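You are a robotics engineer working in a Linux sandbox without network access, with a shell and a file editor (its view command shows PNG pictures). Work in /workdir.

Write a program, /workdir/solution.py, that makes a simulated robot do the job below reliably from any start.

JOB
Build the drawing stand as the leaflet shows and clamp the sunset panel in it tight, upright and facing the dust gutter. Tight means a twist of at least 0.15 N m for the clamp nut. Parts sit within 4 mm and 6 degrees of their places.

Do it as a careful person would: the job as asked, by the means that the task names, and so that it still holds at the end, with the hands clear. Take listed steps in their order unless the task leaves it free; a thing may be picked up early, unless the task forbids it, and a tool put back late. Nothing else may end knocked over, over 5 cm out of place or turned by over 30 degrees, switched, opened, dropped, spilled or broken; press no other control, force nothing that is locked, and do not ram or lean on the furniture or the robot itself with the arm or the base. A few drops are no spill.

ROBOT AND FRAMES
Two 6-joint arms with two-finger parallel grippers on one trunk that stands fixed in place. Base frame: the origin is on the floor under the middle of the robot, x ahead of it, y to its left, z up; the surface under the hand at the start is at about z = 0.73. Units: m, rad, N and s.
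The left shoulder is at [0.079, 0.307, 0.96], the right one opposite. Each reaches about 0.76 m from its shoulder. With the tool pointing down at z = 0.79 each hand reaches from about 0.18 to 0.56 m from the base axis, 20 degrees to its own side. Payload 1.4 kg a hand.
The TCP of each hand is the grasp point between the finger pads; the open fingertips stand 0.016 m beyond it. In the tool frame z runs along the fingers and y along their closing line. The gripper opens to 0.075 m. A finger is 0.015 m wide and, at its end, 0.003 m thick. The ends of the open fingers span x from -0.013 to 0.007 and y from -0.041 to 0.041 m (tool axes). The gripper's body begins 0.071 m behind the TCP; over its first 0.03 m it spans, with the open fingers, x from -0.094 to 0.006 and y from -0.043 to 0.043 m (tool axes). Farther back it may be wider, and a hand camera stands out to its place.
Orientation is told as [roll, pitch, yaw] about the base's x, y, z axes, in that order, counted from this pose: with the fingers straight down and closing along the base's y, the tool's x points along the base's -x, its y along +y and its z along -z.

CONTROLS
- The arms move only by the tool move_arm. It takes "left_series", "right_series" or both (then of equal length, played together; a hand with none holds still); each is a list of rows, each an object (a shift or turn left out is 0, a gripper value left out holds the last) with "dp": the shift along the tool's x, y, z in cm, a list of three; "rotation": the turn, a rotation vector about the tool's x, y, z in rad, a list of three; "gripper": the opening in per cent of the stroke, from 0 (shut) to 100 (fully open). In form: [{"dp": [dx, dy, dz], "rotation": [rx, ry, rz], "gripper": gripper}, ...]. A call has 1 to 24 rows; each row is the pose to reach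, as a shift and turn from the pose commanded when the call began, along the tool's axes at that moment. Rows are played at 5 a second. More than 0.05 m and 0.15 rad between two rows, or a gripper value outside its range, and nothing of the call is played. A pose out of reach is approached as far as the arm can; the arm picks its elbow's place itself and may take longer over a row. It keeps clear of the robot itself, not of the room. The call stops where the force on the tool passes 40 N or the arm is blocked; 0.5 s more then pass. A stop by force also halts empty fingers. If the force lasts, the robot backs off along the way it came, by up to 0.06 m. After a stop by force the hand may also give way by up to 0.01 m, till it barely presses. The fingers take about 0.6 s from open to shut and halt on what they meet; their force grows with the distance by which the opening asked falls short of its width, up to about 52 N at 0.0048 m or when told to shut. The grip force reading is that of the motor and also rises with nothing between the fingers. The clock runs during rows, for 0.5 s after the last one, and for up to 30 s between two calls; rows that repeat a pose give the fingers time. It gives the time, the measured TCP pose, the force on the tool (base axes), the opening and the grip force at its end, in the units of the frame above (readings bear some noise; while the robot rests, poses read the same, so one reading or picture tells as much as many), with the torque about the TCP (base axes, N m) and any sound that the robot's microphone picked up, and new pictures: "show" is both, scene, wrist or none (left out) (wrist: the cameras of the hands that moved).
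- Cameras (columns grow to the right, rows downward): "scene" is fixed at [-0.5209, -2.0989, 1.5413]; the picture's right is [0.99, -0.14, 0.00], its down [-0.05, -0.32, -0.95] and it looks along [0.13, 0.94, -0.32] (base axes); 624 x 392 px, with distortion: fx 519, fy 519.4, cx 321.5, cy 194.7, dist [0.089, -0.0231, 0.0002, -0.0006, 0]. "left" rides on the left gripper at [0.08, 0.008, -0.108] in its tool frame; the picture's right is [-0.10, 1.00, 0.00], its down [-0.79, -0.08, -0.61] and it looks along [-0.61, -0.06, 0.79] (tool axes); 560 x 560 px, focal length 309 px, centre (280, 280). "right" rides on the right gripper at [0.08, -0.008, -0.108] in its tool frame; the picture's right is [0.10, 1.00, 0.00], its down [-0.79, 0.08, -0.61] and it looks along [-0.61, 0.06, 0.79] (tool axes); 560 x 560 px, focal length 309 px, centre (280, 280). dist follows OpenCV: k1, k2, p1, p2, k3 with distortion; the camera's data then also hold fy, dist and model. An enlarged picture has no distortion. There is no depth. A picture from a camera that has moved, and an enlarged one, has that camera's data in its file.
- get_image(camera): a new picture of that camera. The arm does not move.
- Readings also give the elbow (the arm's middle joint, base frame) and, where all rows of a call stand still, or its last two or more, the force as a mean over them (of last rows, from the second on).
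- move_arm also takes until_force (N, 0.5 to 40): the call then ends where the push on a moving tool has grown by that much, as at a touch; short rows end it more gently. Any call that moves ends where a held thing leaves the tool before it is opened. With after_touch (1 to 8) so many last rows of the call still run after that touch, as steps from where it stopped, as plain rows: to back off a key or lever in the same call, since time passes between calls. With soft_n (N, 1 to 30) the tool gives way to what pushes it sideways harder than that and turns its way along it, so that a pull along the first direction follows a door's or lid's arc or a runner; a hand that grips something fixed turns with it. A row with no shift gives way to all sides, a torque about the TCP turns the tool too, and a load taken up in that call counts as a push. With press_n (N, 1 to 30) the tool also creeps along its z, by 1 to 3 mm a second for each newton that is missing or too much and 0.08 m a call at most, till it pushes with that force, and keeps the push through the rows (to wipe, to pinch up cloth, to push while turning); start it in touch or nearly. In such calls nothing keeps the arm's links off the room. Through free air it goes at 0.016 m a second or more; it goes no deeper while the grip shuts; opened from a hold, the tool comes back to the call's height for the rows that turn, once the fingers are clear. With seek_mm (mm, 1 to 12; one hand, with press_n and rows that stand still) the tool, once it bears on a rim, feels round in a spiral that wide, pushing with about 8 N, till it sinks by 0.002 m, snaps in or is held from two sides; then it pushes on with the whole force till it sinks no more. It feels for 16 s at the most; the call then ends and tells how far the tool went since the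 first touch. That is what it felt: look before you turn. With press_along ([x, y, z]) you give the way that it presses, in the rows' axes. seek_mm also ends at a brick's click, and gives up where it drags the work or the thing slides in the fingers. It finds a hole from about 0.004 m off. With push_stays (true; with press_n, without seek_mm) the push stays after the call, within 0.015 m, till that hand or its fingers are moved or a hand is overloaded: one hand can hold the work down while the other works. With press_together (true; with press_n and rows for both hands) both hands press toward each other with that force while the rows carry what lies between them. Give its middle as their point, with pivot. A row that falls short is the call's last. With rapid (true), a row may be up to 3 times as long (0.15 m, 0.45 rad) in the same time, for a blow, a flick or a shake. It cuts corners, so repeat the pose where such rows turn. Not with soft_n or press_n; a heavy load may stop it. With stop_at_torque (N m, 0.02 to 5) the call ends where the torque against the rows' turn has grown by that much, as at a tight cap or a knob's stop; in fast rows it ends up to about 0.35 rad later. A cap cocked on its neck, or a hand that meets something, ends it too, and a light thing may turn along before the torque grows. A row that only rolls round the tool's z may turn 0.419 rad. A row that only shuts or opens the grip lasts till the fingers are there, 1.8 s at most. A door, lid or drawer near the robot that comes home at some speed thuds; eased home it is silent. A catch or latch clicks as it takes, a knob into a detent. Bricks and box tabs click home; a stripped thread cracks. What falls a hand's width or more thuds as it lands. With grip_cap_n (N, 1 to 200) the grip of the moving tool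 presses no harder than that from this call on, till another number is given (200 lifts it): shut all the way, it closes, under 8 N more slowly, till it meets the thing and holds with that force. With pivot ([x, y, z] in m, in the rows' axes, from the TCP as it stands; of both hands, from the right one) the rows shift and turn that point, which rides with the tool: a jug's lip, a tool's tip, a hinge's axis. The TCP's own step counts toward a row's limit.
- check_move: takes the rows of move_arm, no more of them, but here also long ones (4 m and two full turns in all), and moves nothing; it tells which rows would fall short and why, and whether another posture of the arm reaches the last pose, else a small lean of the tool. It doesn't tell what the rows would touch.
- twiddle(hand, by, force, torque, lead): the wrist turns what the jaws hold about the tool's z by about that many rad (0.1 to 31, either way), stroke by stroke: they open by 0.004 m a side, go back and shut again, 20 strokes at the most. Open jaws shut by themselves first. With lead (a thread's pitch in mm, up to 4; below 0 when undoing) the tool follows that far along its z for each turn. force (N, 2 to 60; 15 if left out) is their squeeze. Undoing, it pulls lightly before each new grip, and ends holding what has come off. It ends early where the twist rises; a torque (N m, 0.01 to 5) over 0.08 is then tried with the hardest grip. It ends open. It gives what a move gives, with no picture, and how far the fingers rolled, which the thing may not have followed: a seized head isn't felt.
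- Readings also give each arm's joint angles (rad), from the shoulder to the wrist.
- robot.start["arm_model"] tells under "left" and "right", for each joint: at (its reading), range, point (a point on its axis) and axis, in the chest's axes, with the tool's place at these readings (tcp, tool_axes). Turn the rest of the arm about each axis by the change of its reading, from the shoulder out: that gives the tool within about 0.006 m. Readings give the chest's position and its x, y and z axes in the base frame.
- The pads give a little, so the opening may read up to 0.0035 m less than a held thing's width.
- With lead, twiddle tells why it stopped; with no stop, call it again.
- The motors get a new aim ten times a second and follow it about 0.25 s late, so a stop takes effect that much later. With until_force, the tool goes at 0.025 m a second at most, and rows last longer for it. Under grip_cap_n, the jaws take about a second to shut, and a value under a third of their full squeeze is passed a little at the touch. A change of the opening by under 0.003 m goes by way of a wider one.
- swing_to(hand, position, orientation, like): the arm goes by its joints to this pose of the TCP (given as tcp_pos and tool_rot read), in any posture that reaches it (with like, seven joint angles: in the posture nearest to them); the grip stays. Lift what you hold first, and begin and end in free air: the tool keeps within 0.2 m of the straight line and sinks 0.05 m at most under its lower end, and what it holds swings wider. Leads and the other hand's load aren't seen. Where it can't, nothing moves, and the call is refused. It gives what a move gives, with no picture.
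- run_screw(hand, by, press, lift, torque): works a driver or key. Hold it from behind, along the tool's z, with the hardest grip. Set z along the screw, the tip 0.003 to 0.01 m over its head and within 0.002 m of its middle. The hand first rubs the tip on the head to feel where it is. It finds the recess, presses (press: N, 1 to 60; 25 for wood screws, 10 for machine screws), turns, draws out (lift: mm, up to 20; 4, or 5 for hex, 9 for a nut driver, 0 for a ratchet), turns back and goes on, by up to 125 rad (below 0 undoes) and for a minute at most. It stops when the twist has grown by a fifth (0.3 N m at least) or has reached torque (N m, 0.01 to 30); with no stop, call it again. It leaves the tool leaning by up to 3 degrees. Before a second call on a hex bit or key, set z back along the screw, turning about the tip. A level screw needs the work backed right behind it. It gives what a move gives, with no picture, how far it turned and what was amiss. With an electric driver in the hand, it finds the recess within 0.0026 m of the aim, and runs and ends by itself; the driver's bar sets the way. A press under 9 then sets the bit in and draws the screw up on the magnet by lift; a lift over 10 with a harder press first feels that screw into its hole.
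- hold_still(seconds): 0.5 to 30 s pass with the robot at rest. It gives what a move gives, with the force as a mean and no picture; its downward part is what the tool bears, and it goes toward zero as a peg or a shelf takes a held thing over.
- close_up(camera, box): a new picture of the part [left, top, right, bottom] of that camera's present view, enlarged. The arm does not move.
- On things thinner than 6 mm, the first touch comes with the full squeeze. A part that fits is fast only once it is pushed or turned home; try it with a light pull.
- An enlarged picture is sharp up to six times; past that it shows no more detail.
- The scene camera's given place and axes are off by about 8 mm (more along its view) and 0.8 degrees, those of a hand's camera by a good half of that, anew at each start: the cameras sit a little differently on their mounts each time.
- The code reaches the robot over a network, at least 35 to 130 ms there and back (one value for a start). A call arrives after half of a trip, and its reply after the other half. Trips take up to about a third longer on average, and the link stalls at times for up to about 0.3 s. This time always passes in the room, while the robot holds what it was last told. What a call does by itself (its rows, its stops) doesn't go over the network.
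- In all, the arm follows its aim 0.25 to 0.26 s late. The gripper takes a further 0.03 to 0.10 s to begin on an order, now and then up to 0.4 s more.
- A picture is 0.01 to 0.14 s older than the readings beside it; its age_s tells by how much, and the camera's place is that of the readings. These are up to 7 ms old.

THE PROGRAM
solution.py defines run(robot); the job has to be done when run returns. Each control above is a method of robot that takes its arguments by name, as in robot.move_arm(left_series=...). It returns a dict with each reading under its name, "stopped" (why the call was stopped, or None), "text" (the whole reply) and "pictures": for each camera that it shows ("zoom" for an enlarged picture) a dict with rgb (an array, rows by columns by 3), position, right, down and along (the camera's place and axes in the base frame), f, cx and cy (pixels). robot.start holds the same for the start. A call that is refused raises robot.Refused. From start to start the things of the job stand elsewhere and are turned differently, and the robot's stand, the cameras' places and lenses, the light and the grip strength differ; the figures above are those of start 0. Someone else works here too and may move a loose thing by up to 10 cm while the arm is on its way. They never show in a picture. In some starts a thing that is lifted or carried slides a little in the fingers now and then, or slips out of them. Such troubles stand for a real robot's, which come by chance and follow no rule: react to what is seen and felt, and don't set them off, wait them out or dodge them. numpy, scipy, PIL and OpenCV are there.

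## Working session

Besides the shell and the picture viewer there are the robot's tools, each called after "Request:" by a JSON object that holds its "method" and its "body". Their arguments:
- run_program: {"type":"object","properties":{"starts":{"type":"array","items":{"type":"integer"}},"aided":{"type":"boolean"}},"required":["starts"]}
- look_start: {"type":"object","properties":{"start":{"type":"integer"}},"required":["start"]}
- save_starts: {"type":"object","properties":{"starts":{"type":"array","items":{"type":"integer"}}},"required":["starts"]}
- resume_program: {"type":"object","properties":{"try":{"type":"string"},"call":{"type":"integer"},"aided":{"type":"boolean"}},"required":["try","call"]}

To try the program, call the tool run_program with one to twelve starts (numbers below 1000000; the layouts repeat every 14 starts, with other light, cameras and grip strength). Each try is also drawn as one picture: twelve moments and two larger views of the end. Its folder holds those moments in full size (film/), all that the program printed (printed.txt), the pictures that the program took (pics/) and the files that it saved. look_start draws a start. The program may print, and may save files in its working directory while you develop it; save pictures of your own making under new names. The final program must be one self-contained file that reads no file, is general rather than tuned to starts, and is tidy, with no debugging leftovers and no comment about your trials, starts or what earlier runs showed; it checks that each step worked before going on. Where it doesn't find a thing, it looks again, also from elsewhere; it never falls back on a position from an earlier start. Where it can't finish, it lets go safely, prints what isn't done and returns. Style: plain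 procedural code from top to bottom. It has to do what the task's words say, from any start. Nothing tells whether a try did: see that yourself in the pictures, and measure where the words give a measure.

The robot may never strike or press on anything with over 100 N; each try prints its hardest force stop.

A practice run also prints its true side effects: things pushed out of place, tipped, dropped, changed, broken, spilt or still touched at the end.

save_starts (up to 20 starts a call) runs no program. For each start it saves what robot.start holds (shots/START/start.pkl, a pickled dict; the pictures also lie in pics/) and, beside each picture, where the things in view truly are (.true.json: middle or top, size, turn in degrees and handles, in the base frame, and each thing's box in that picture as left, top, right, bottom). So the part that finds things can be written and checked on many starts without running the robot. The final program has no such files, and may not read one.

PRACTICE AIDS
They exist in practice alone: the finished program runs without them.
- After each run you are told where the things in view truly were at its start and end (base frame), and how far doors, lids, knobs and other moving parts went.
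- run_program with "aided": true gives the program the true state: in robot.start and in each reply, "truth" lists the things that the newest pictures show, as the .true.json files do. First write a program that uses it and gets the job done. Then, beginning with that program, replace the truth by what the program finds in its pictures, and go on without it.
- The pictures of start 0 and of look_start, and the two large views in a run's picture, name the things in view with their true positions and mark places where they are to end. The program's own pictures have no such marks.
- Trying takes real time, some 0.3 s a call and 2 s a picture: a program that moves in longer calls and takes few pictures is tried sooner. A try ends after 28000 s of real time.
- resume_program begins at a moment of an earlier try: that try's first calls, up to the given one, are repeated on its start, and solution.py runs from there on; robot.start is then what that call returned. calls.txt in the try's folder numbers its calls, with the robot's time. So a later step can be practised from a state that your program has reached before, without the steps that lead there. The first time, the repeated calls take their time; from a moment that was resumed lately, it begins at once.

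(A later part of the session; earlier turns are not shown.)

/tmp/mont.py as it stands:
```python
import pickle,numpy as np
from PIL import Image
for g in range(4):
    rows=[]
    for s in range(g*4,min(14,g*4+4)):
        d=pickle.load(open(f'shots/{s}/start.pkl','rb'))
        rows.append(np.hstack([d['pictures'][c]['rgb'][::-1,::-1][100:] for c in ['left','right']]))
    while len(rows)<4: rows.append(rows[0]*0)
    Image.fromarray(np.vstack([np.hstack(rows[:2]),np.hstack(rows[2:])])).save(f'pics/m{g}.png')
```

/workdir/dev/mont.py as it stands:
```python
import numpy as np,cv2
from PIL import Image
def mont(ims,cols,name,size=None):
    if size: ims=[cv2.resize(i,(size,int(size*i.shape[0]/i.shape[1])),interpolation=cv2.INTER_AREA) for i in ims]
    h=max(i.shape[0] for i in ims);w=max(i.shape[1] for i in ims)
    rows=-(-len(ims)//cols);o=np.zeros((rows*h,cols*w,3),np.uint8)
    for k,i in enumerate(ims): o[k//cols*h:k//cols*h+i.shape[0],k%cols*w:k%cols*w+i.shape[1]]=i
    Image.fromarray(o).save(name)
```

```bash
cd /workdir && cat src/p9_fit.py src/q1_nut.py src/q2_job.py dev/harness.py dev/e1.py dev/ed.py
```

```text
# ---------------------------------------------------------------- fitting the parts

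def joint(parent, seat, entry, corner=(0, 0), tilts=(0, 0), push=(0, 0, 1.5)):
    """A part's seat on its parent and how far above it the two first meet (mm).

    A part that goes into a sharp-edged hole leads with a corner (mm), tilted about x and y, and is pushed
    into the hole's corner and down (N) before it is righted.
    """
    return SimpleNamespace(parent=parent, seat=frame(np.array(seat) * MM), entry=entry * MM,
                           corner=np.array(corner) * MM, tilts=np.array(tilts), push=np.array(push))


JOINTS = {"post 1": joint("base", (-70, 40, 105), 20, (9, 5), (0.2, 0.12), (1.6, 1.6, 3)),
          "post 2": joint("base", (70, 40, 105), 20, (9, 5), (0.2, 0.12), (1.6, 1.6, 3)),
          "ledge": joint("base", (0, 12, 30), 14),
          "gutter": joint("base", (0, -35, 25.5), 4.5, (100, 17), (0.12, 0.02), (1, 1, 1.5)),
          "rail": joint("base", (0, 40, 180), 20),
          "panel": joint("ledge", (0, 10, 8.5), 15.5, (0, 3), (0.15, 0), (0, 0.6, 1.5)),
          "clamp": joint("rail", (0, -7.6, 10), 25),
          "nut": joint("rail", (0, 0, 38), 9)}
# The way into a hole, row by row: inset from its corner (mm), height over its rim (mm), and the shares of
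# the tilt, of the sideways push and of the downward push.
WAY_IN = np.array([np.interp(range(24), [0, 4, 9, 11, 19, 23], column) for column in
                   ([3, 3, 0, 0, 0, 0], [2.5, -2, -2.5, -2.5, -3, -4.5], [1, 1, 1, 1, 0, 0],
                    [0, 0, 0.8, 1, 1, 0], [0, 0.6, 1, 1, 1, 0.8])]).T
HOME = 0.0022
SEATED = [0.0004, 0.0004, 0.0002, 0.003, 0.003, 0.006]


def parent_of(w, thing):
    return w.things[JOINTS[thing.name].parent]


def seat_of(w, thing):
    """Where the thing belongs in its parent's frame, turned (if it is symmetric) the way nearest to how it is now."""
    seats = JOINTS[thing.name].seat @ SYMMETRIES[thing.kind]
    return seats[norm(untwist(inv(place_of(thing)) @ place_of(parent_of(w, thing)) @ seats)[:, 3:], axis=1).argmin()]


def meeting_points(thing, seat):
    """Points, in the thing's frame, where it meets its parent."""
    if thing.kind in ("clamp", "nut"):
        return apply(inv(seat), JOINTS["nut"].seat[:3, 3] + 0.008 * np.array([[1, 0, 0], [-1, 0, 0]]))
    return corners(thing, np.eye(4))[np.argsort(corners(thing, seat)[:, 2])[:4]]


def seat_miss(w, thing, seat):
    """How far these points are from their places, in the parent's axes."""
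    points = meeting_points(thing, seat)
    return apply(inv(place_of(parent_of(w, thing))) @ place_of(thing), points) - apply(seat, points)


def above_seat(w, thing, seat, height, front=0.0):
    """The tool pose that holds the thing this high above its seat."""
    return place_of(parent_of(w, thing)) @ shift(0, -front, height) @ seat @ inv(thing.pose)


def mouth(thing):
    """The middle of where the thing first meets its parent, in the parent's frame."""
    fit = JOINTS[thing.name]
    return apply(fit.seat, meeting_points(thing, fit.seat)).mean(0) + [0, 0, fit.entry]


def look_from_both(w, hand, thing):
    """Look at the thing and its parent with the hand that fits it and, enlarged, with the other one."""
    parent = parent_of(w, thing)
    around = apply(place_of(parent), mouth(thing) + 0.06 * np.r_[np.eye(3), -np.eye(3)])
    return any([look(w, hand, thing, parent), look(w, other_hand(w, hand), thing, parent, zoom_on=np.r_[corners(thing), around])])


def way_in(w, thing, seat, signs):
    """Tool poses, the point that bears (tool frame) and the forces, to enter by the corner with these signs."""
    fit, parent = JOINTS[thing.name], place_of(parent_of(w, thing))
    inset, height, tilt, sideways, downward = WAY_IN.T[..., None]
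    toward = signs * (fit.corner > 0)
    pivot = frame(mouth(thing) + [*signs * fit.corner, 0])
    steps = twist(np.c_[-inset * toward * [1.3, 1] * MM, height * MM, tilt * fit.tilts * [-signs[1], signs[0]], 0 * tilt])
    tools = parent @ pivot @ steps @ inv(pivot) @ shift(z=fit.entry) @ seat @ inv(thing.pose)
    forces = (np.c_[sideways * toward, -downward] * fit.push) @ parent[:3, :3].T
    return tools, (inv(tools[-1]) @ parent @ pivot)[:3, 3], forces


def corners_to_try(w, thing, seat):
    """The signs of the hole's corners by which the arm can bring the thing in, the easiest first."""
    hand = thing.carrier
    signs = np.array([(1, -1), (-1, -1)] + [(1, 1), (-1, 1)] * (thing.kind == "post"))
    tools = np.array([way_in(w, thing, seat, s)[0][9] for s in signs])
    costs = reach_cost(hand, tools) + 0.01 * w.random.random(len(signs))
    costs = touch_cost(w, hand, costs, np.full(len(signs), hand.width), [thing.name], tools)
    return signs[np.argsort(costs)[:max(np.isfinite(costs).sum(), 1)]]


def bring_over_seat(w, thing, seat):
    hand, entry, parent = thing.carrier, JOINTS[thing.name].entry, parent_of(w, thing)
    front = 0.04 if thing.kind in ("ledge", "panel") else 0
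    travel(w, hand, postures_for(hand, above_seat(w, thing, seat, entry + 0.018, front)))
    loosen(w, thing, 0.3)
    look(w, hand, thing)
    glide(w, hand, above_seat(w, thing, seat, entry + 0.01), 0.008, True)
    go_to_see(w, other_hand(w, hand), apply(place_of(parent), mouth(thing))[0], [thing, parent])
    look_from_both(w, hand, thing)


def relax(w, hand):
    """Let the tool stay where its load holds it."""
    hand.aim = read_pose(w.reading, hand.name)
    play(w, [(hand, list(aimed_joints(hand) + 0.6 * SHAKE))])


def line_up(w, thing, seat, signs):
    """Look and correct until the thing hangs at the beginning of its way in."""
    hand = thing.carrier
    for _ in range(4):
        points = apply(thing.pose, meeting_points(thing, seat))
        settle(w, hand, way_in(w, thing, seat, signs)[0][0], points, 0.0008)
        loosen(w, thing, 0.04)
        seen = look_from_both(w, hand, thing)
        if seen and abs(apply(tool_pose(hand) - way_in(w, thing, seat, signs)[0][0], points)).max() < 0.0013:
            return
        if not seen:
            go_to_see(w, other_hand(w, hand), middle(thing), [thing, parent_of(w, thing)])
    if not seen:
        raise Failed(f"the pictures do not show the {thing.name} over its seat")


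def slide_home(w, thing, seat):
    """Slide a part down in short steps until it stops. Gives the height that is left."""
    hand, parent = thing.carrier, place_of(parent_of(w, thing))
    point = apply(thing.pose, meeting_points(thing, seat)).mean(0)
    relax(w, hand)
    while True:
        x, y, height = seat_miss(w, thing, seat).mean(0)
        heights = np.linspace(height, max(height - 0.005, min(height, 0) - 0.001), 5)
        tools = parent @ shift(0.8 * x, 0.8 * y, heights) @ seat @ inv(thing.pose)
        press_through(w, hand, bearing(hand, tools, point, np.array([0, 0, -1.5])))
        left = seat_miss(w, thing, seat)[:, 2].mean()
        say('slide', seat_miss(w, thing, seat).ravel() * 1e3)
        if heights[-1] < 0 or left > height - 0.0025:
            return left


def has_entered(w, thing, seat):
    miss = seat_miss(w, thing, seat)
    return miss[:, 2].mean() < JOINTS[thing.name].entry - 0.0012 and abs(miss[:, :2]).max() < 0.0035


def look_at_joint(w, thing):
    """Look again after a push, which may have shifted the thing in the fingers and the stand on the table."""
    loosen(w, thing, 0.15)
    add_doubt(w, w.things["base"], 0.5 * np.array(NUDGED))
    look_from_both(w, thing.carrier, thing)


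def put_into_seat(w, thing, seat):
    hand, entry = thing.carrier, JOINTS[thing.name].entry
    for _, signs in zip(range(6), itertools.cycle(corners_to_try(w, thing, seat))):
        line_up(w, thing, seat, signs)
        press_through(w, hand, bearing(hand, *way_in(w, thing, seat, signs)))
        say('lowered', signs, seat_miss(w, thing, seat).ravel() * 1e3)
        if not has_entered(w, thing, seat):
            look_at_joint(w, thing)
            say('stuck', seat_miss(w, thing, seat).ravel() * 1e3)
        for _ in range(3):
            if has_entered(w, thing, seat):
                slide_home(w, thing, seat)
                look_at_joint(w, thing)
                say('home', seat_miss(w, thing, seat).ravel() * 1e3)
                if seat_miss(w, thing, seat)[:, 2].max() < HOME:
                    return
        relax(w, hand)
        rise = max(entry - seat_miss(w, thing, seat)[:, 2].min(), 0) + 0.005
        press_through(w, hand, postures_for(hand, shift(z=np.linspace(0, rise, 8)) @ tool_pose(hand)))
    raise Failed(f"the {thing.name} does not go into its seat")


def fit_part(w, thing, seat):
    """Put a held part into its seat, let go, and see that it sits."""
    hand, parent = thing.carrier, parent_of(w, thing)
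    bring_over_seat(w, thing, seat)
    put_into_seat(w, thing, seat)
    let_go(w, thing, parent, place_of(parent) @ seat, 4 * np.array(SEATED))
    add_doubt(w, w.things["base"], NUDGED)
    seen = look_from_both(w, hand, thing)
    say('released', seen, seat_miss(w, thing, seat).ravel() * 1e3)
    if abs(seat_miss(w, thing, seat)).max() > 0.004 or thing.trust < 0:
        assume(w, thing, None, place_of(thing), JUST_PUT)
        raise Failed(f"the {thing.name} did not stay in its seat")
    lean = [1, 1, 1, 15, 15, 1] if thing.kind == "panel" else 1
    assume(w, thing, parent, place_of(parent) @ JOINTS[thing.name].seat, lean * np.array(SEATED), place_of(thing))


def add_part(w, thing):
    """One move towards having a part in its seat: to where it can be gripped better, or into the seat itself."""
    fit, parent = JOINTS[thing.name], place_of(parent_of(w, thing))
    if not is_hand(thing.carrier):
        move = plan_move(w, thing, parent @ fit.seat, fit.entry + 0.018)
        take(w, thing, move)
        if not move.final:
            put_down(w, thing, move.goal)
            return
        thing.seat = inv(parent) @ move.goal
    fit_part(w, thing, thing.seat)


# ---------------------------------------------------------------- tightening the nut

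NUT_HOME = shift(z=0.032)
THREAD_LEAD = 0.001 / (2 * PI)
ROLL = 1.6
TIGHT = 0.33


def nut_height(w):
    return (w.things["nut"].pose - NUT_HOME)[2, 3]


def nut_grips(hand, foot, rolls):
    """Tool poses that pinch the nut from above and follow it down its thread as they roll."""
    outward = math.atan2(*(foot - hand.shoulder[:3, 3])[1::-1])
    return frame(foot) @ shift(z=0.0195 - THREAD_LEAD * (ROLL - rolls)) @ turn(Z, outward + rolls) @ DOWN @ shift(-0.001)


def twist_felt(w, hand):
    """The twist on the nut by the lesser of two signs: how far the wrist's roll lags its aim, and the torque reading."""
    lag = (aimed_joints(hand) - hand.joints)[5]
    return min(9.7 * (lag - 0.006), w.reading[hand.name + "_moment"][2] + 0.05)


def turn_nut(w, hand, foot):
    """Turn the pinched nut through one stroke, in shorter steps as it comes home. Gives the twist at the end."""
    roll, felt, near = ROLL, 0.0, nut_height(w) < 0.0016
    while roll > -ROLL and felt < TIGHT:
        step = min(0.12 if felt > 0.14 else 0.32 if near else 0.8, roll + ROLL + 0.001)
        rolls = np.linspace(roll, roll - step, 7)[1:]
        stopped = play(w, [(hand, bearing(hand, nut_grips(hand, foot, rolls), np.zeros(3), np.array([0, 0, -1])))])
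        roll, felt = roll - step, twist_felt(w, hand)
        if stopped:
            break
    say('stroke', '%.2f %.2f h %.1f' % (roll, felt, nut_height(w) * 1e3))
    if felt > 0.14:
        ease = (aimed_joints(hand) - hand.joints)[5] + 0.06 * felt
        play(w, [(hand, aimed_joints(hand) - np.outer([0.5, 1], ease * np.eye(6)[5]))])
    return felt


def tighten(w):
    """Screw the nut down, stroke by stroke, until it is home and takes about twice the twist that the job asks."""
    nut, rail, rolls = w.things["nut"], w.things["rail"], np.linspace(-ROLL, ROLL, 9)
    hand = max(w.hands, key=lambda hand: joints_for(hand, nut_grips(hand, place_of(nut)[:3, 3], rolls))[1].min())
    park(w, other_hand(w, hand))
    travel(w, hand, postures_for(hand, shift(z=0.018) @ nut_grips(hand, place_of(nut)[:3, 3], rolls[-1])), 0.04)
    for _ in range(24):
        add_doubt(w, nut, [0.0001, 0.0001, 0.0005, 0.001, 0.001, 0.001])
        add_doubt(w, w.things["base"], 0.3 * np.array(NUDGED))
        look(w, hand, nut, w.things["clamp"])
        if nut.trust < 0:
            raise Failed("the nut is not on its stud")
        foot = place_of(nut)[:3, 3]
        glide(w, hand, nut_grips(hand, foot, rolls[-1]), 0.008, True)
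        set_grip(w, hand, 0)
        gripped = abs(hand.width - 0.0255) < 0.003
        felt = turn_nut(w, hand, foot) if gripped else 0.0
        set_grip(w, hand, 0.04)
        if felt >= TIGHT or not gripped:
            break
        nut.pose = shift(z=-np.clip(nut_height(w), 0, 2 * ROLL * THREAD_LEAD)) @ nut.pose
        back = postures_for(hand, nut_grips(hand, foot, rolls))
        go_through(w, hand, back[back[:, 5] < hand.joints[5]], 0.045)
    glide(w, hand, shift(z=0.018) @ tool_pose(hand), 0.01)
    if felt < TIGHT or nut_height(w) > 0.0025:
        raise Failed("the nut does not come home tight")
    w.nut_twist = felt


# ---------------------------------------------------------------- the job

MOST_TROUBLES = 10


def loose_parts(w):
    """The parts that are not in their seats, in the leaflet's order."""
    parts = [w.things[name] for name in JOINTS]
    return [part for part in parts if part.carrier is not parent_of(w, part)]


def next_move(w):
    """Do the next thing that the job needs. Tells whether there was one."""
    loose = loose_parts(w)
    if any(thing.carrier is None and thing.trust <= 0 for thing in w.things.values()):
        survey(w)
    elif len(loose) == len(JOINTS) and not on_site(w):
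        place_base(w)
    elif loose:
        add_part(w, loose[0])
    elif w.nut_twist < TIGHT:
        tighten(w)
    else:
        return False
    return True


def recover(w):
    """After a trouble: lay down what can be laid down, and see where everything is now."""
    for hand in w.hands:
        thing = held_by(w, hand)
        if thing and thing.kind != "panel":
            put_aside(w, thing)
    survey(w)


def run(robot):
    w, troubles, shaken = new_world(robot), 0, False
    while troubles < MOST_TROUBLES:
        try:
            if shaken:
                recover(w)
            shaken = False
            if not next_move(w):
                break
        except (Failed, robot.Refused, np.linalg.LinAlgError) as trouble:
            print("Trouble:", trouble)
            troubles, shaken = troubles + 1, True
    for hand in w.hands:
        try:
            park(w, hand)
        except (Failed, robot.Refused) as trouble:
            print("Trouble:", trouble)
    undone = [f"the {part.name} is not in its place" for part in loose_parts(w)] + ["the nut is not tight"] * (w.nut_twist < TIGHT)
    print("Not done: " + "; ".join(undone) if undone else f"The stand is built; the nut took {w.nut_twist:.2f} N m.")

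# ======== DEV HARNESS
import pickle,time,os,traceback,sys
from PIL import Image
cv2.setNumThreads(1)
np.set_printoptions(precision=1,suppress=True,linewidth=200)
DEV=SimpleNamespace(n=0,log=None,truth={},t0=time.time(),w=None)
def say(*a):
    if DEV.log is None: DEV.log=open('dev.txt','w')
    print('%d'%DEV.n,*a,file=DEV.log,flush=True)
class Proxy:
    def __init__(s,robot): s.r=robot;s.start=robot.start;s.Refused=robot.Refused
    def __getattr__(s,name):
        def call(**k):
            DEV.n+=1
            r=getattr(s.r,name)(**k)
            for t in r.get('truth') or []: DEV.truth[t['name']]=t
            if name in('move_arm','twiddle','hold_still'):
                hs=[h for h in('left','right') if h+'_series' in k or k.get('hand')==h]
                extra=[l for l in r['text'].split('\n') if not l.startswith(('left_','right_','chest','time_s','left joints','right joints'))]
                say(' mv',*['%s%d p%s F%s M%s w%.1f g%.0f'%(h[0],len(k.get(h+'_series',[])),np.array(r[h+'_tcp_pos'])*1e3,np.array(r[h+'_force']),r[h+'_moment'],r[h+'_grip_width']*1e3,r[h+'_gripper_force']) for h in hs],{a:b for a,b in k.items() if 'series' not in a} or '',r['stopped'] or '',' | '.join(extra)[:300])
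            return r
        return call
def overlay(w,view,z=2):
    im=cv2.resize(view.picture['rgb'],None,fx=z,fy=z,interpolation=cv2.INTER_CUBIC)
    for t in known(w):
        T=as_seen(w,view.hand,t)[0];P,A=visible_edges(view,t.shape,T,sight_blockers(w,view.hand,t))
        for a in project(view,apply(T,P)): cv2.circle(im,tuple((((a+.5)*z-.5)*16).astype(int)),16,(0,0,255) if t.carrier is None else (0,255,0),-1,cv2.LINE_AA,4)
    return im
def dump(w):
    return pickle.dumps({k:v for k,v in vars(w).items() if k not in('robot','reading')})
_follow=follow_things
def follow_things(w,view,*a,**k):
    before=dump(w)
    fits=_follow(w,view,*a,**k)
    say('LOOK',view.hand.name[0],'f%.0f'%view.f,*['%s%s %d,%d/%.0f/%d'%('' if f.good else '!',n.replace(' ',''),100*f.share,100*f.support,f.surprise,f.count) for n,f in fits.items()])
    os.makedirs('ov',exist_ok=True)
    pickle.dump((before,dump(w),view.hand.name,{**{k:v for k,v in view.picture.items() if k!='rgb'},'sum':view.picture['rgb'][::40,::40].sum()}),open('ov/%03d.pkl'%DEV.n,'wb'))
    return fits
def checkpoint(w,tag):
    pickle.dump((dump(w),w.robot.start,DEV.n),open('ck_%s.pkl'%tag.replace(' ',''),'wb'));say('CHECKPOINT',tag,'real %.0fs'%(time.time()-DEV.t0))
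def restore(robot,path):
    d,start,DEV.n=pickle.load(open(path,'rb'));w=SimpleNamespace(**pickle.loads(d));w.reading=robot.start;w.robot=Proxy(robot);w.robot.start=start
    for t in w.things.values(): t.shape=SHAPES[t.name]
    return w
def off(w,t): return untwist(inv(place_of(parent_of(w,t))@seat_of(w,t))@place_of(t))*1e3
def start_no(): return int(__import__('re').search(r'start(\d+)',os.getcwd()).group(1))
_print=print
def print(*a,**k):
    if 'file' not in k:
        say('PRINT',*a)
        if sys.exc_info()[0]: say('   at',' > '.join(f.name for f in traceback.extract_tb(sys.exc_info()[2])))
    _print(*a,**k)
_next=next_move
def next_move(w):
    checkpoint(w,'%d'%DEV.n);say('STEP',[p.name for p in loose_parts(w)][:1],*['%s %.1f'%(t.name,t.trust) for t in w.things.values() if t.trust<.3]);return _next(w)
_find=find
def find(w,t,v,least):
    r=_find(w,t,v,least);say('FIND',t.name,'least %.2f'%least,r and '%.2f'%r,is_known(t) and (place_of(t)[:3,3]*1e3,round(math.degrees(heading(place_of(t))))));return r
_take=take
def take(w,t,m):
    g=GRIPS[t.kind];say('TAKE',t.name,m.hand.name,untwist(g.tools[m.grip]@DOWN)*1e3,'skew %.2f'%norm(untwist(inv(place_of(t)@g.tools[m.grip])@m.tool)[3:]),'cost %.1f'%m.cost,m.final or m.goal[:3,3]*1e3)
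    _take(w,t,m);say('in hand',untwist(t.pose@g.tools[m.grip])*1e3)
_carry=carry_base
def carry_base(w,c):
    say('CARRY',c.way[0,:3,3]*1e3,c.way[-1,:3,3]*1e3,'cost %.1f'%c.cost);_carry(w,c);say('carried',untwist(inv(c.way[-1])@w.things['base'].pose)*1e3)
def resume_from(robot,path):
    global new_world
    w=restore(robot,path);new_world=lambda r:w
    return w
real_run=run
def run(robot):
    try: experiment(robot)
    except Exception: say(traceback.format_exc());_print(traceback.format_exc()[-600:])
    say('END real %.0fs'%(time.time()-DEV.t0))
def experiment(robot): real_run(Proxy(robot))
def sub(path,*pairs):
    path='/workdir/'+(path if '/' in path else __import__('glob').glob('src/'+path+'*',root_dir='/workdir')[0]);s=open(path).read()
    for a,b in zip(pairs[::2],pairs[1::2]):
        assert s.count(a)==1,(s.count(a),a);s=s.replace(a,b)
    open(path,'w').write(s)
def fn(path,name,new):
    import re
    path='/workdir/'+(path if '/' in path else __import__('glob').glob('src/'+path+'*',root_dir='/workdir')[0]);s=open(path).read()
    m=re.search(r'^def %s\(.*?(?=\n\n\n|\Z)'%name,s,re.S|re.M);assert m,name
    open(path,'w').write(s[:m.start()]+new.strip('\n')+s[m.end()+(0 if new.strip() else 3):])
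```

```bash
cd /workdir && cat dev/lg.py dev/common.py; ls runs | tail -20; grep -v " mv\|LOOK\|CHECKP\|slide" runs/031_start16/dev.txt | cut -c1-170
```

```text
# lg.py RUN from to [names...]: compact log
import sys,glob,re
d=glob.glob('/workdir/runs/%s*'%sys.argv[1]);d=[x for x in d if x.endswith(sys.argv[1])] or d;a,b=int(sys.argv[2]),int(sys.argv[3]);names=sys.argv[4:]
mv='-m' in names
for l in open(d[0]+'/dev.txt'):
    m=re.match(r'(\d+) ',l)
    if m: n=int(m.group(1))
    if not a<=n<=b: continue
    if ' mv ' in l and not mv and not re.search('heard|stop|touch',l): continue
    if ' LOOK ' in l and 'all' not in names:
        p=l.split();l=' '.join(p[:4]+[x+' '+y for x,y in zip(p[4::2],p[5::2]) if x.strip('!') in names])+'\n'
    print(re.sub(r' +',' ',l).replace('[ ','[')[:260].rstrip())
import glob,pickle,sys,time,json,copy
import numpy as np
np.set_printoptions(precision=2,suppress=True,linewidth=170)
for f in sorted(glob.glob('/workdir/src/[pq][0-9]*.py')): exec(compile(open(f).read(),f,'exec'))
from mont import mont
def true_pose(t):
    n=t['name'];c=np.array(t['centre']);yaw=np.radians(t['yaw'])
    if n=='stand post': return frame(c)@turn(Z,yaw)@turn(X,PI/2)
    T=frame(c)@turn(Z,yaw)@shift(z=-t['size'][2]/2)
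    if n=='drawing board': T=T@shift(y=-.245);T[2,3]=.73
    return T
NAMES={'stand base':'base','head rail':'rail','grooved ledge':'ledge','dust gutter':'gutter','sunset panel':'panel','panel clamp':'clamp','clamp nut':'nut','slotted block':'block','drawing board':'board'}
def truth_poses(truth):
    out={};k=1
    for t in truth:
        if t['name']=='stand post': out['post %d'%k]=true_pose(t);k+=1
        elif t['name'] in NAMES: out[NAMES[t['name']]]=true_pose(t)
    P=out['panel'].copy()
    P[2,3]=.739;out.setdefault('block',P@shift(y=-.002));P=P.copy();P[2,3]=.73;out.setdefault('board',P@shift(-.2,.023-.245))
    return out
def survey(s):
    return pickle.load(open(glob.glob('/workdir/runs/01[01]_start%d/log.pkl'%s)[0],'rb'))
def overlay(w,view,z=2,things=None,box=None):
    im=cv2.resize(view.picture['rgb'],None,fx=z,fy=z,interpolation=cv2.INTER_CUBIC)
    for t in things or known(w):
        T=as_seen(w,view.hand,t)[0];P,A=visible_edges(view,t.shape,T,sight_blockers(w,view.hand,t))
        for a in project(view,apply(T,P)): cv2.circle(im,tuple((((a+.5)*z-.5)*16).astype(int)),14,(0,0,255),-1,cv2.LINE_AA,4)
    if box is not None: im=im[max(0,box[1]*z):box[3]*z,max(0,box[0]*z):box[2]*z]
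    return im
def ck(run,tag):
    d,start,n=pickle.load(open(glob.glob('/workdir/runs/%s*'%run)[0]+'/ck_%s.pkl'%tag,'rb'));w=SimpleNamespace(**pickle.loads(d));w.robot=SimpleNamespace(start=start)
    for t in w.things.values(): t.shape=SHAPES[t.name]
    return w
def world(s):
    w=pickle.load(open('/workdir/tmp/w%d.pkl'%s,'rb'))
    for t in w.things.values(): t.shape=SHAPES[t.name]
    w.robot=SimpleNamespace(start={'pictures':{k:dict(f=309,cx=280,cy=280,rgb=np.zeros((560,560,3))) for k in('left','right')}})
    return w
def built(w,upto):
    T=w.things;T['base'].pose=building_site(w)
    for n in JOINTS:
        if n==upto: break
        T[n].carrier=parent_of(w,T[n]);T[n].pose=JOINTS[n].seat
    return w
018_start0
018_start4
019_start4
020_start4
021_start4
022_start4
023_start4
024_start0
024_start11
024_start4
025_start0
026_start4
027_start0
028_start0
029_start0
030_start0
031_start15
031_start16
031_start17
031_start22
0 STEP ['post 1'] base 0.0 post 1 0.0 post 2 0.0 ledge 0.0 gutter 0.0 rail 0.0 panel 0.0 clamp 0.0 nut 0.0 block 0.0 board 0.0
26 FIND base least 0.30 3.13 (array([424. ,  79.1, 738.6]), 81)
26 FIND board least 0.30 1.29 (array([374. ,  71. , 730.2]), -89)
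26 FIND ledge least 0.30 3.09 (array([587.7, 174.5, 738. ]), -69)
26 FIND post 1 least 0.30 3.04 (array([ 462. , -183. ,  746.5]), 0)
26 FIND post 2 least 0.30 2.00 (array([ 405.7, -183. ,  748.1]), -180)
26 FIND rail least 0.30 2.16 (array([ 598. , -313. ,  737.4]), -30)
26 FIND block least 0.30 1.30 (array([ 592.7, -130.3,  738.8]), 91)
26 FIND panel least 0.30 1.80 (array([ 589.5, -130.8,  748.7]), -89)
26 FIND clamp least 0.30 2.24 (array([362.5, 281.9, 735. ]), 113)
26 FIND gutter least 0.30 1.96 (array([529.1, 384.5, 733.1]), 156)
26 FIND nut least 0.30 1.58 (array([ 321.8, -131.2,  731.6]), 161)
26 STEP ['post 1']
26 TAKE nut right [    0.      0.     19.     -0.     -0.  -2094.4] skew 0.00 cost 21.6 [ 320. -270.  730.]
34 in hand [-1.8 -0.1  0.3 -0.5  0.2  0. ]
40 STEP ['post 1']
40 CARRY [414.7  78.4 740. ] [350.1  40.  737.8] cost 4.5
57 carried [ -4.   -0.6   2.    0.3   8.5 -26.1]
57 STEP ['post 1']
57 CARRY [346.2  38.4 739.6] [ 300.4 -100.   730. ] cost 2.9
77 carried [-4.2 -0.6  0.   0.   0.   4.2]
77 STEP ['post 1']
77 TAKE post 1 right [    0.      8.2    90.7  -748.6  -748.6 -1438. ] skew 0.15 cost 2.5 True
88 in hand [  1.1  -0.3   1.7   3.2 -57.1  -5.5]
105 lowered [1 1] [-0.6  9.1 20.4 -0.7  9.1 20.  -0.7  9.2 20.1 -0.6  9.2 20.5]
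107 stuck [ 0.6 -2.1 20.8  0.5 -2.1 21.4  0.5 -1.9 21.5  0.6 -2.  20.9]
124 lowered [-1  1] [-2.5  2.  15.7 -2.6  2.  15.6 -2.6  2.1 15.8 -2.5  2.1 16. ]
130 home [-0.7  0.1  2.1 -0.5  0.1  1.7 -0.5 -0.1  1.7 -0.7 -0.1  2. ]
134 released True [-0.5 -0.4  1.5 -0.4 -0.4  1.5 -0.4 -0.6  1.5 -0.5 -0.6  1.5]
134 STEP ['post 2']
134 TAKE post 2 right [    0.      8.2   -90.7 -1643.3  1643.3   855.4] skew 0.00 cost 1.1 True
144 in hand [-0.5 -0.2  4.  -1.9  1.2  0.9]
146 PRINT Trouble: the post 2 slipped out of the fingers
146    at run > next_move > next_move > add_part > fit_part > bring_over_seat > travel > go_through > play > check_holds
173 FIND post 2 least 0.30 2.25 (array([ 426.9, -154. ,  746.9]), -29)
173 STEP ['post 2']
173 TAKE post 2 right [    0.      8.2    90.7  -748.6  -748.6 -1438. ] skew 0.15 cost 2.5 True
182 in hand [  0.6  -0.2   0.7  -0.5 -52.3   1.5]
195 lowered [1 1] [-1.4  6.6 20.4 -1.3  6.6 20.  -1.3  6.5 20.  -1.4  6.5 20.4]
197 stuck [ 0.4 -2.8 20.9  0.4 -2.8 21.4  0.4 -2.8 21.4  0.4 -2.8 20.8]
212 lowered [-1  1] [-3.1  6.3 20.2 -3.2  6.3 19.9 -3.2  6.5 20.1 -3.1  6.5 20.4]
214 stuck [-1.1 -1.5 20.7 -1.1 -1.5 21.1 -1.1 -1.5 21.2 -1.1 -1.5 20.7]
235 lowered [1 1] [-0.4  6.3 20.3 -0.5  6.3 19.9 -0.5  6.4 20.  -0.4  6.4 20.3]
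237 stuck [ 1.8 -4.2 19.5  1.8 -4.2 20.2  1.8 -4.2 20.   1.9 -4.2 19.4]
258 lowered [-1  1] [-3.3  4.1 19.6 -3.3  4.1 19.4 -3.3  4.1 19.6 -3.3  4.1 19.9]
260 stuck [-1.6 -3.5 20.3 -1.6 -3.5 20.8 -1.6 -3.5 21.  -1.6 -3.5 20.5]
286 lowered [1 1] [ 0.8  4.2 19.6  0.7  4.2 19.3  0.7  4.4 19.4  0.8  4.4 19.6]
288 stuck [ 2.9 -4.8 19.6  2.7 -4.8 20.2  2.7 -4.6 20.1  2.9 -4.6 19.4]
304 lowered [-1  1] [-2.6  3.8 19.  -2.7  3.8 18.7 -2.7  4.  19.  -2.5  4.  19.3]
306 stuck [-1.5 -2.4 20.5 -1.6 -2.4 20.9 -1.6 -2.2 21.  -1.5 -2.2 20.7]
308 PRINT Trouble: the post 2 does not go into its seat
308    at run > next_move > next_move > add_part > fit_part > put_into_seat
342 STEP ['post 2']
342 TAKE post 2 right [    0.      8.2    90.7  -748.6  -748.6 -1438. ] skew 0.00 cost 1.1 True
351 in hand [ -1.6  -0.2   3.    1.1 -16.1  -1.1]
365 lowered [-1  1] [-1.7  1.2 13.5 -1.7  1.2 13.6 -1.7  1.2 13.8 -1.7  1.2 13.7]
371 home [ 0.6 -0.3  1.1  0.6 -0.3  0.9  0.6 -0.3  0.9  0.6 -0.3  1.1]
375 released True [ 0.2 -0.3  1.4  0.3 -0.3  1.4  0.3 -0.5  1.4  0.2 -0.5  1.4]
375 STEP ['ledge']
375 TAKE ledge left [ -31.     0.    21.9    0.  -174.5    0. ] skew 0.15 cost 4.8 True
385 in hand [-1.5  0.4 -0.8 16.3 -6.4 12.4]
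415 lowered [-1 -1] [ 0.7 -0.1  8.8  0.7 -0.1  8.8  0.7 -0.3  9.4  0.7 -0.3  9.4]
420 home [-0.2  0.3  0.1 -0.1  0.3  0.2 -0.1  0.   0.4 -0.2  0.   0.3]
424 released True [-0.2  0.   0.3 -0.2  0.   0.3 -0.2 -0.2  0.1 -0.2 -0.2  0.1]
424 STEP ['gutter']
424 TAKE gutter left [   5.1   -0.    24.9  680.    -0.  3067.1] skew 0.00 cost 0.4 True
434 in hand [-0.5  0.3  2.2 -7.7  5.7  7.3]
446 lowered [ 1 -1] [-0.2 -0.1  0.9 -0.1 -0.1  1.  -0.1 -0.5  2.1 -0.2 -0.5  2.1]
450 home [-0.1 -0.3 -0.2 -0.2 -0.3 -0.3 -0.2  0.2 -0.9 -0.1  0.2 -0.8]
454 released True [-0.1 -0.9 -0.4 -0.3 -0.9 -0.6 -0.3  0.1 -1.6 -0.1  0.1 -1.4]
454 STEP ['rail']
454 TAKE rail right [  -1.6    0.    19.8    0.  -261.8    0. ] skew 0.00 cost 0.2 True
464 in hand [-1.7 -0.1  0.   0.3  0.1 -7.7]
475 lowered [ 1 -1] [ 1.4 -1.3 15.2  1.3 -1.3 15.3  1.3 -1.1 14.2  1.4 -1.1 14. ]
481 home [ 0.6 -0.9  0.2  0.7 -0.9  0.1  0.7 -1.6  0.3  0.6 -1.6  0.5]
485 released True [-0.2 -1.5  0.2 -0.2 -1.5  0.2 -0.2 -1.5  0.5 -0.2 -1.5  0.5]
485 STEP ['panel']
485 TAKE panel right [  86.9    0.    59.     0.  1047.2    0. ] skew 0.15 cost 0.6 True
496 PRINT Trouble: the right arm did not get there (it fell short)
496    at run > next_move > next_move > add_part > take > take > glide > go_through
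497 PRINT Trouble: the right arm did not get there (stopped in row 4 (right hand): the force on the tool passed its limit at 40 N (the readings are from after the stop); 
497    at run > recover > survey > look_around > park > travel > go_through
511 FIND base least 0.46 None (array([301.5, -95.6, 731.4]), -89)
511 FIND block least 0.30 1.46 (array([ 580.4, -129.3,  738.9]), -95)
511 FIND nut least 0.32 None (array([ 322.2, -270.5,  730.6]), -178)
511 FIND base least 0.46 None (array([301.5, -95.6, 731.5]), -89)
511 FIND nut least 0.32 None (array([ 322.2, -270.5,  730.6]), -178)
525 FIND nut least 0.59 None (array([ 322.3, -270.5,  730.6]), -178)
525 FIND nut least 0.59 None (array([ 322.3, -270.5,  730.6]), -178)
525 STEP ['panel']
525 Traceback (most recent call last):
  File "solution.py", line 2026, in run
    try: experiment(robot)
         ~~~~~~~~~~^^^^^^^
  File "solution.py", line 2029, in experiment
    def experiment(robot): real_run(Proxy(robot))
                           ~~~~~~~~^^^^^^^^^^^^^^
  File "solution.py", line 1942, in run
    if not next_move(w):
           ~~~~~~~~~^^^
  File "solution.py", line 2009, in next_move
    checkpoint(w,'%d'%DEV.n);say('STEP',[p.name for p in loose_parts(w)][:1],*['%s %.1f'%(t.name,t.trust) for t in w.things.values() if t.trust<.3]);return _next(w)
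                                                                                                                                                            ~~~~~^^^
  File "solution.py", line 1918, in next_move
    add_part(w, loose[0])
    ~~~~~~~~^^^^^^^^^^^^^
  File "solution.py", line 1826, in add_part
    fit_part(w, thing, thing.seat)
                       ^^^^^^^^^^
AttributeError: 'types.SimpleNamespace' object has no attribute 'seat'

525 END real 1248s
```

```bash
cd /workdir && grep -v " mv\|LOOK\|CHECKP\|slide\|FIND" runs/031_start22/dev.txt | cut -c1-150; echo; grep -v " mv\|LOOK\|CHECKP\|slide\|FIND" runs/031_start17/dev.txt | cut -c1-150
```

```text
0 STEP ['post 1'] base 0.0 post 1 0.0 post 2 0.0 ledge 0.0 gutter 0.0 rail 0.0 panel 0.0 clamp 0.0 nut 0.0 block 0.0 board 0.0
26 STEP ['post 1']
26 CARRY [500.3 108.9 739.8] [440.  80. 739.] cost 5.1
42 carried [ -0.7  -1.4   1.1  16.4 -64.7  64.8]
42 STEP ['post 1']
42 CARRY [439.   78.8 740.1] [ 325. -100.  730.] cost 3.2
60 PRINT Trouble: the hands lost their hold on the base
60    at run > next_move > next_move > place_base > carry_base > carry_base
88 STEP ['post 1']
88 TAKE post 1 right [    0.      9.     85.  -1209.2 -1209.2 -1209.2] skew 0.00 cost 1.0 True
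96 in hand [ -0.5   0.   -0.6  -3.2 -36.3  10.7]
114 lowered [1 1] [-0.4  2.5 20.2 -0.6  2.5 20.  -0.6  2.8 20.2 -0.4  2.8 20.4]
116 stuck [ 1.1 -3.9 20.6  0.9 -3.9 21.   0.9 -3.6 21.2  1.1 -3.6 20.8]
140 lowered [-1  1] [-3.1  3.4 20.2 -3.1  3.4 19.9 -3.1  3.4 20.3 -3.1  3.4 20.5]
142 stuck [-0.7 -2.7 19.6 -0.7 -2.7 19.9 -0.7 -2.6 20.1 -0.7 -2.6 19.8]
156 PRINT Trouble: a pose is out of the right arm's reach
156    at run > next_move > next_move > add_part > fit_part > put_into_seat > bearing > postures_for
190 STEP ['post 1']
190 TAKE post 1 left [    0.      7.4   -69.2 -1643.3  1643.3   855.4] skew 0.00 cost 0.9 True
199 in hand [ -2.8   0.    0.9  -3.1 -17.    9.4]
214 lowered [-1  1] [-0.9  2.2 14.9 -0.8  2.2 14.8 -0.8  2.3 14.8 -0.9  2.3 14.9]
220 home [-1.5 -0.9 -0.3 -1.3 -0.9  0.  -1.3 -0.6  0.1 -1.5 -0.6 -0.2]
224 released True [-1.5 -0.6 -0.6 -1.3 -0.6 -0.6 -1.3 -0.3 -0.6 -1.5 -0.3 -0.6]
224 STEP ['post 2']
224 TAKE post 2 left [    0.      8.2    90.7  -748.6  -748.6 -1438. ] skew 0.15 cost 1.7 True
234 in hand [  2.7   0.4   1.4  -8.3 -48.9  15. ]
248 lowered [-1  1] [-4.2  9.3 19.6 -4.   9.3 19.2 -4.   9.  19.4 -4.2  9.  19.8]
250 stuck [-3.6  1.5 20.6 -3.2  1.6 21.2 -3.2  1.  21.1 -3.6  1.  20.6]
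278 lowered [ 1 -1] [-3.7  1.7 19.9 -3.7  1.7 19.8 -3.7  1.7 20.  -3.7  1.7 20.2]
280 stuck [-3.7  2.4 20.3 -3.7  2.4 20.2 -3.7  2.4 20.4 -3.7  2.4 20.6]
304 lowered [-1 -1] [-2.4 -4.9 11.9 -2.5 -4.9 12.2 -2.5 -4.8 12.4 -2.4 -4.8 12.1]
306 stuck [-0.1  0.8 11.5 -0.2  0.8 11.3 -0.2  0.9 11.2 -0.1  0.9 11.4]
311 home [-0.5  0.5  0.4 -0.5  0.5  0.4 -0.5  0.5  0.4 -0.5  0.5  0.4]
315 released True [ 0.1 -0.6  1.4  0.1 -0.6  1.6  0.1 -0.5  1.5  0.1 -0.5  1.3]
315 STEP ['ledge']
315 TAKE ledge left [ -31.     0.    21.9    0.  -174.5    0. ] skew 0.00 cost 3.2 True
325 in hand [-0.4  0.2 -2.5  5.3  2.5  8.3]
353 lowered [ 1 -1] [ 0.1  0.3 10.2  0.   0.3 10.1  0.   0.4 10.3  0.1  0.4 10.4]
358 home [-0.2  0.6  0.1 -0.2  0.6  0.  -0.2  0.7  0.2 -0.2  0.7  0.2]
362 released True [-0.3  0.4  0.2 -0.3  0.4  0.1 -0.3  0.6  0.1 -0.3  0.6  0.1]
362 STEP ['gutter']
362 TAKE gutter left [  -5.1    0.    24.9    0.  -436.3    0. ] skew 0.00 cost 0.4 True
373 in hand [ 0.5 -0.3 -0.7 13.7  8.5 -6.7]
397 lowered [-1 -1] [-0.7 -1.4  0.7 -0.8 -1.4  0.5 -0.8 -1.  -0.3 -0.7 -1.  -0.1]
401 home [-1.3  0.5 -0.6 -1.3  0.5 -0.7 -1.3  0.4 -1.2 -1.3  0.4 -1.1]
405 released True [ 1.7  0.7 -0.8  1.8  0.7 -0.8  1.8  0.4  0.   1.7  0.4  0. ]
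405 STEP ['rail']
405 TAKE rail right [   1.    -0.    19.9  273.8   -0.  3129.6] skew 0.00 cost 0.1 True
415 in hand [ 0.4  0.  -1.6 -6.  -1.5 -3.8]
428 lowered [-1 -1] [ 1.2  0.3 15.   1.3  0.3 14.9  1.3 -0.3 15.   1.2 -0.3 15. ]
434 home [-0.9 -1.1  0.5 -1.  -1.1  0.8 -1.  -0.4  1.3 -0.9 -0.4  1.1]
438 released True [-0.2 -0.5  0.7 -0.2 -0.5  0.8 -0.2 -0.4  0.7 -0.2 -0.4  0.6]
438 STEP ['panel']
438 PRINT Trouble: no hand can bring the panel from where it is to the stand
438    at run > next_move > next_move > add_part > plan_move
465 STEP ['panel']
465 PRINT Trouble: no hand can bring the panel from where it is to the stand
465    at run > next_move > next_move > add_part > plan_move
491 STEP ['panel']
491 PRINT Trouble: no hand can bring the panel from where it is to the stand
491    at run > next_move > next_move > add_part > plan_move
517 STEP ['panel']
517 PRINT Trouble: no hand can bring the panel from where it is to the stand
517    at run > next_move > next_move > add_part > plan_move
543 STEP ['panel']
543 PRINT Trouble: no hand can bring the panel from where it is to the stand
543    at run > next_move > next_move > add_part > plan_move
569 STEP ['panel']
569 PRINT Trouble: no hand can bring the panel from where it is to the stand
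569    at run > next_move > next_move > add_part > plan_move
595 STEP ['panel']
595 PRINT Trouble: no hand can bring the panel from where it is to the stand
595    at run > next_move > next_move > add_part > plan_move
621 STEP ['panel']
621 PRINT Trouble: no hand can bring the panel from where it is to the stand
621    at run > next_move > next_move > add_part > plan_move
623 PRINT Not done: the panel is not in its place; the clamp is not in its place; the nut is not in its place; the nut is not tight
623 END real 1354s

0 STEP ['post 1'] base 0.0 post 1 0.0 post 2 0.0 ledge 0.0 gutter 0.0 rail 0.0 panel 0.0 clamp 0.0 nut 0.0 block 0.0 board 0.0
26 STEP ['post 1']
26 TAKE nut right [-0.  0. 19.  0. -0.  0.] skew 0.00 cost 21.6 [ 285. -270.  730.]
34 in hand [-0.2  0.1  1.3 -1.3 -5.6 -0. ]
41 STEP ['post 1']
41 CARRY [417.9  24.1 739.2] [ 325. -100.  730.] cost 3.4
58 carried [ 1.3 -3.5  0.   0.   0.  32.2]
58 STEP ['post 1']
58 TAKE post 1 right [    0.      8.4   -71.1 -1702.1  1702.1   793.7] skew 0.00 cost 0.8 True
69 in hand [-2.2  0.3  1.5  2.8 -9.9 -3.5]
82 lowered [1 1] [ 1.7  5.6 20.2  1.5  5.6 19.8  1.5  5.4 19.9  1.7  5.4 20.3]
84 stuck [ 0.8 -2.5 20.4  0.6 -2.5 20.9  0.6 -2.7 20.8  0.8 -2.7 20.3]
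104 lowered [-1  1] [-0.3 -0.2 14.6 -0.2 -0.2 14.6 -0.2 -0.1 14.6 -0.3 -0.1 14.6]
110 home [ 0.9 -0.4  0.6  0.8 -0.4  0.6  0.8 -0.6  0.6  0.9 -0.6  0.6]
114 released True [ 0.7 -0.6  0.7  1.  -0.6  0.7  1.  -0.1  0.8  0.7 -0.1  0.7]
114 STEP ['post 2']
114 TAKE post 2 right [    0.      8.4   -71.1 -1702.1  1702.1   793.7] skew 0.00 cost 0.8 True
124 in hand [ -2.    0.2   1.4   7.6 -13.7 -10.4]
136 lowered [1 1] [ 1.2  3.2 15.7  1.1  3.2 15.6  1.1  3.1 15.6  1.2  3.1 15.8]
142 home [ 0.3 -0.3  0.8  0.3 -0.3  0.7  0.3 -0.3  0.5  0.3 -0.3  0.6]
146 released True [0.4 0.  0.6 0.5 0.  0.6 0.5 0.2 0.6 0.4 0.2 0.6]
146 STEP ['ledge']
146 TAKE ledge left [ -31.     0.    21.9    0.  -174.5    0. ] skew 0.00 cost 3.9 True
156 in hand [-0.3 -0.1 -0.3  5.2 -3.7 -7. ]
182 lowered [ 1 -1] [ 0.5  0.1  9.9  0.4  0.1  9.7  0.4  0.3 10.1  0.5  0.3 10.3]
187 home [-0.2 -0.6  0.2 -0.3 -0.6  0.3 -0.3  0.2  0.7 -0.2  0.2  0.5]
191 released True [-0.3 -0.6  0.3 -0.4 -0.6  0.2 -0.4  0.1  0.1 -0.3  0.1  0.1]
191 STEP ['gutter'] gutter -0.0
270 STEP ['gutter']
270 TAKE gutter left [  -5.1    0.    24.9    0.  -436.3    0. ] skew 0.15 cost 1.3 True
279 in hand [  0.    0.1   1.4 -41.3  23.4 -28.4]
290 lowered [-1 -1] [-1.3 -3.7  3.2 -1.2 -3.8  2.8 -1.2 -4.   1.6 -1.3 -4.   2. ]
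292 stuck [-1.1 -4.8  2.2 -1.  -4.8  1.7 -1.  -5.4  3.7 -1.1 -5.4  4.2]
300 lowered [ 1 -1] [-2.  -0.1  0.7 -2.1 -0.1  0.9 -2.2  1.  -0.6 -2.   1.  -0.7]
304 home [-2.1 -0.1 -2.5 -2.1 -0.1 -2.4 -2.1 -0.3 -0.7 -2.1 -0.3 -0.8]
308 released True [-2.5 -1.2 -2.  -2.5 -1.2 -1.6 -2.5 -1.5 -1.  -2.5 -1.5 -1.4]
308 STEP ['rail']
308 TAKE rail right [   4.2   -0.    18.2 1202.2   -0.  2902.5] skew 0.00 cost 0.7 True
318 in hand [-3.5  0.1  1.4  0.9 -3.8 -1. ]
344 PRINT Trouble: the pictures do not show the rail over its seat
344    at run > next_move > next_move > add_part > fit_part > put_into_seat > line_up
377 STEP ['rail']
377 TAKE rail right [   0.5   -0.    20.   137.    -0.  3138.6] skew 0.00 cost 0.1 True
386 in hand [-0.8  0.1 -2.2  0.4 -4.8  7.2]
397 lowered [ 1 -1] [ 0.5  0.3 14.4  0.6  0.3 14.4  0.6 -0.6 14.3  0.5 -0.6 14.3]
403 home [-0.4 -0.2  0.4 -0.5 -0.2  0.5 -0.5  0.9  0.2 -0.4  0.9  0.2]
407 released True [ 0.4 -0.9  0.4  0.2 -0.9  0.5  0.2  0.7 -0.2  0.4  0.7 -0.3]
407 STEP ['panel']
407 TAKE panel left [  -90.6     0.     72.8     0.  -1309.      0. ] skew 0.25 cost 1.5 True
418 in hand [ 0.  -0.1 -0.1 35.6  5.2  6.1]
430 lowered [-1 -1] [-1.6  3.1  9.6 -1.7  3.1  9.6 -1.7  5.8  8.1 -1.6  5.8  8.1]
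432 stuck [-4.1 -0.3 12.3 -3.9 -0.3 12.3 -4.  -6.9 11.2 -4.2 -6.9 11.2]
456 lowered [ 1 -1] [-1.2  0.9  9.4 -1.3  0.9  9.4 -1.3  2.2  7.5 -1.2  2.2  7.5]
461 home [-1.6  0.2 -1.5 -1.6  0.2 -1.4 -1.6  0.7 -1.6 -1.6  0.7 -1.7]
465 released True [-1.1  2.7  1.8 -1.1  2.7  1.8 -1.1  1.9  1.8 -1.1  1.9  1.7]
465 STEP ['clamp']
465 TAKE clamp left [   3.    -0.    20.2  813.1   -0.  3034.5] skew 0.00 cost 2.1 [495. -90. 739.]
475 in hand [ 3.2 -0.  -2.3  1.1 18.5  3.6]
481 STEP ['clamp'] block 0.2
481 TAKE clamp right [   1.    -0.    20.9  273.8   -0.  3129.6] skew 0.00 cost 0.1 True
491 in hand [ 2.3  0.1  0.1 -3.2  4.8 -3.5]
502 lowered [-1 -1] [ 0.5  1.8 23.9  0.5  1.9 23.9]
504 stuck [ 1.8 -2.3 24.7  1.8 -2.5 24.7]
524 lowered [ 1 -1] [-0.9 -1.5 19.2 -0.9 -1.5 19.1]
531 home [ 0.3  0.2 -0.1  0.3  0.1  0. ]
535 released True [ 0.2  0.2 -0.1  0.2  0.2 -0.1]
535 STEP ['nut'] block -0.2
562 STEP ['nut']
562 TAKE nut right [  -0.3    1.    21.   -80.    61.4 1831.3] skew 0.00 cost 0.4 True
571 in hand [-1.9  0.2 -1.   0.4 59.5  0.1]
590 lowered [ 1 -1] [-0.8 -0.4  4.6 -0.8 -0.4  4.6]
594 home [ 0.  -0.2  0.4  0.  -0.2  0.5]
598 released True [ 0.  -0.3  0.2  0.  -0.3  0.3]
598 STEP []
608 stroke -1.60 0.05 h 6.0
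617 stroke -1.60 0.08 h 4.0
626 stroke -1.60 0.05 h 3.8
635 stroke -1.60 -0.01 h 3.5
644 stroke -1.60 0.04 h 3.1
653 stroke -1.60 0.04 h 2.7
662 stroke -1.60 0.05 h 2.2
671 stroke -1.60 0.03 h 1.7
686 stroke -1.60 0.04 h 1.4
701 stroke -1.60 0.07 h 0.8
716 stroke -1.60 0.05 h 0.5
731 stroke -1.60 0.20 h -0.3
739 stroke 1.16 0.41 h -0.4
742 STEP []
745 Traceback (most recent call last):
  File "solution.py", line 2026, in run
    try: experiment(robot)
         ~~~~~~~~~~^^^^^^^
  File "solution.py", line 2029, in experiment
    def experiment(robot): real_run(Proxy(robot))
                           ~~~~~~~~^^^^^^^^^^^^^^
  File "solution.py", line 1952, in run
    undone = [f"the {part.name} is not in its place" for part in loose_parts(w)] + ["the nut is not tight"] * (w.nut_twist < TIGHT)
                                                                                   ~~~~~~~~~~~~~~~~~~~~~~~~~^~~~~~~~~~~~~~~~~~~~~~~
TypeError: can't multiply sequence by non-int of type 'numpy.bool'

745 END real 1749s
```

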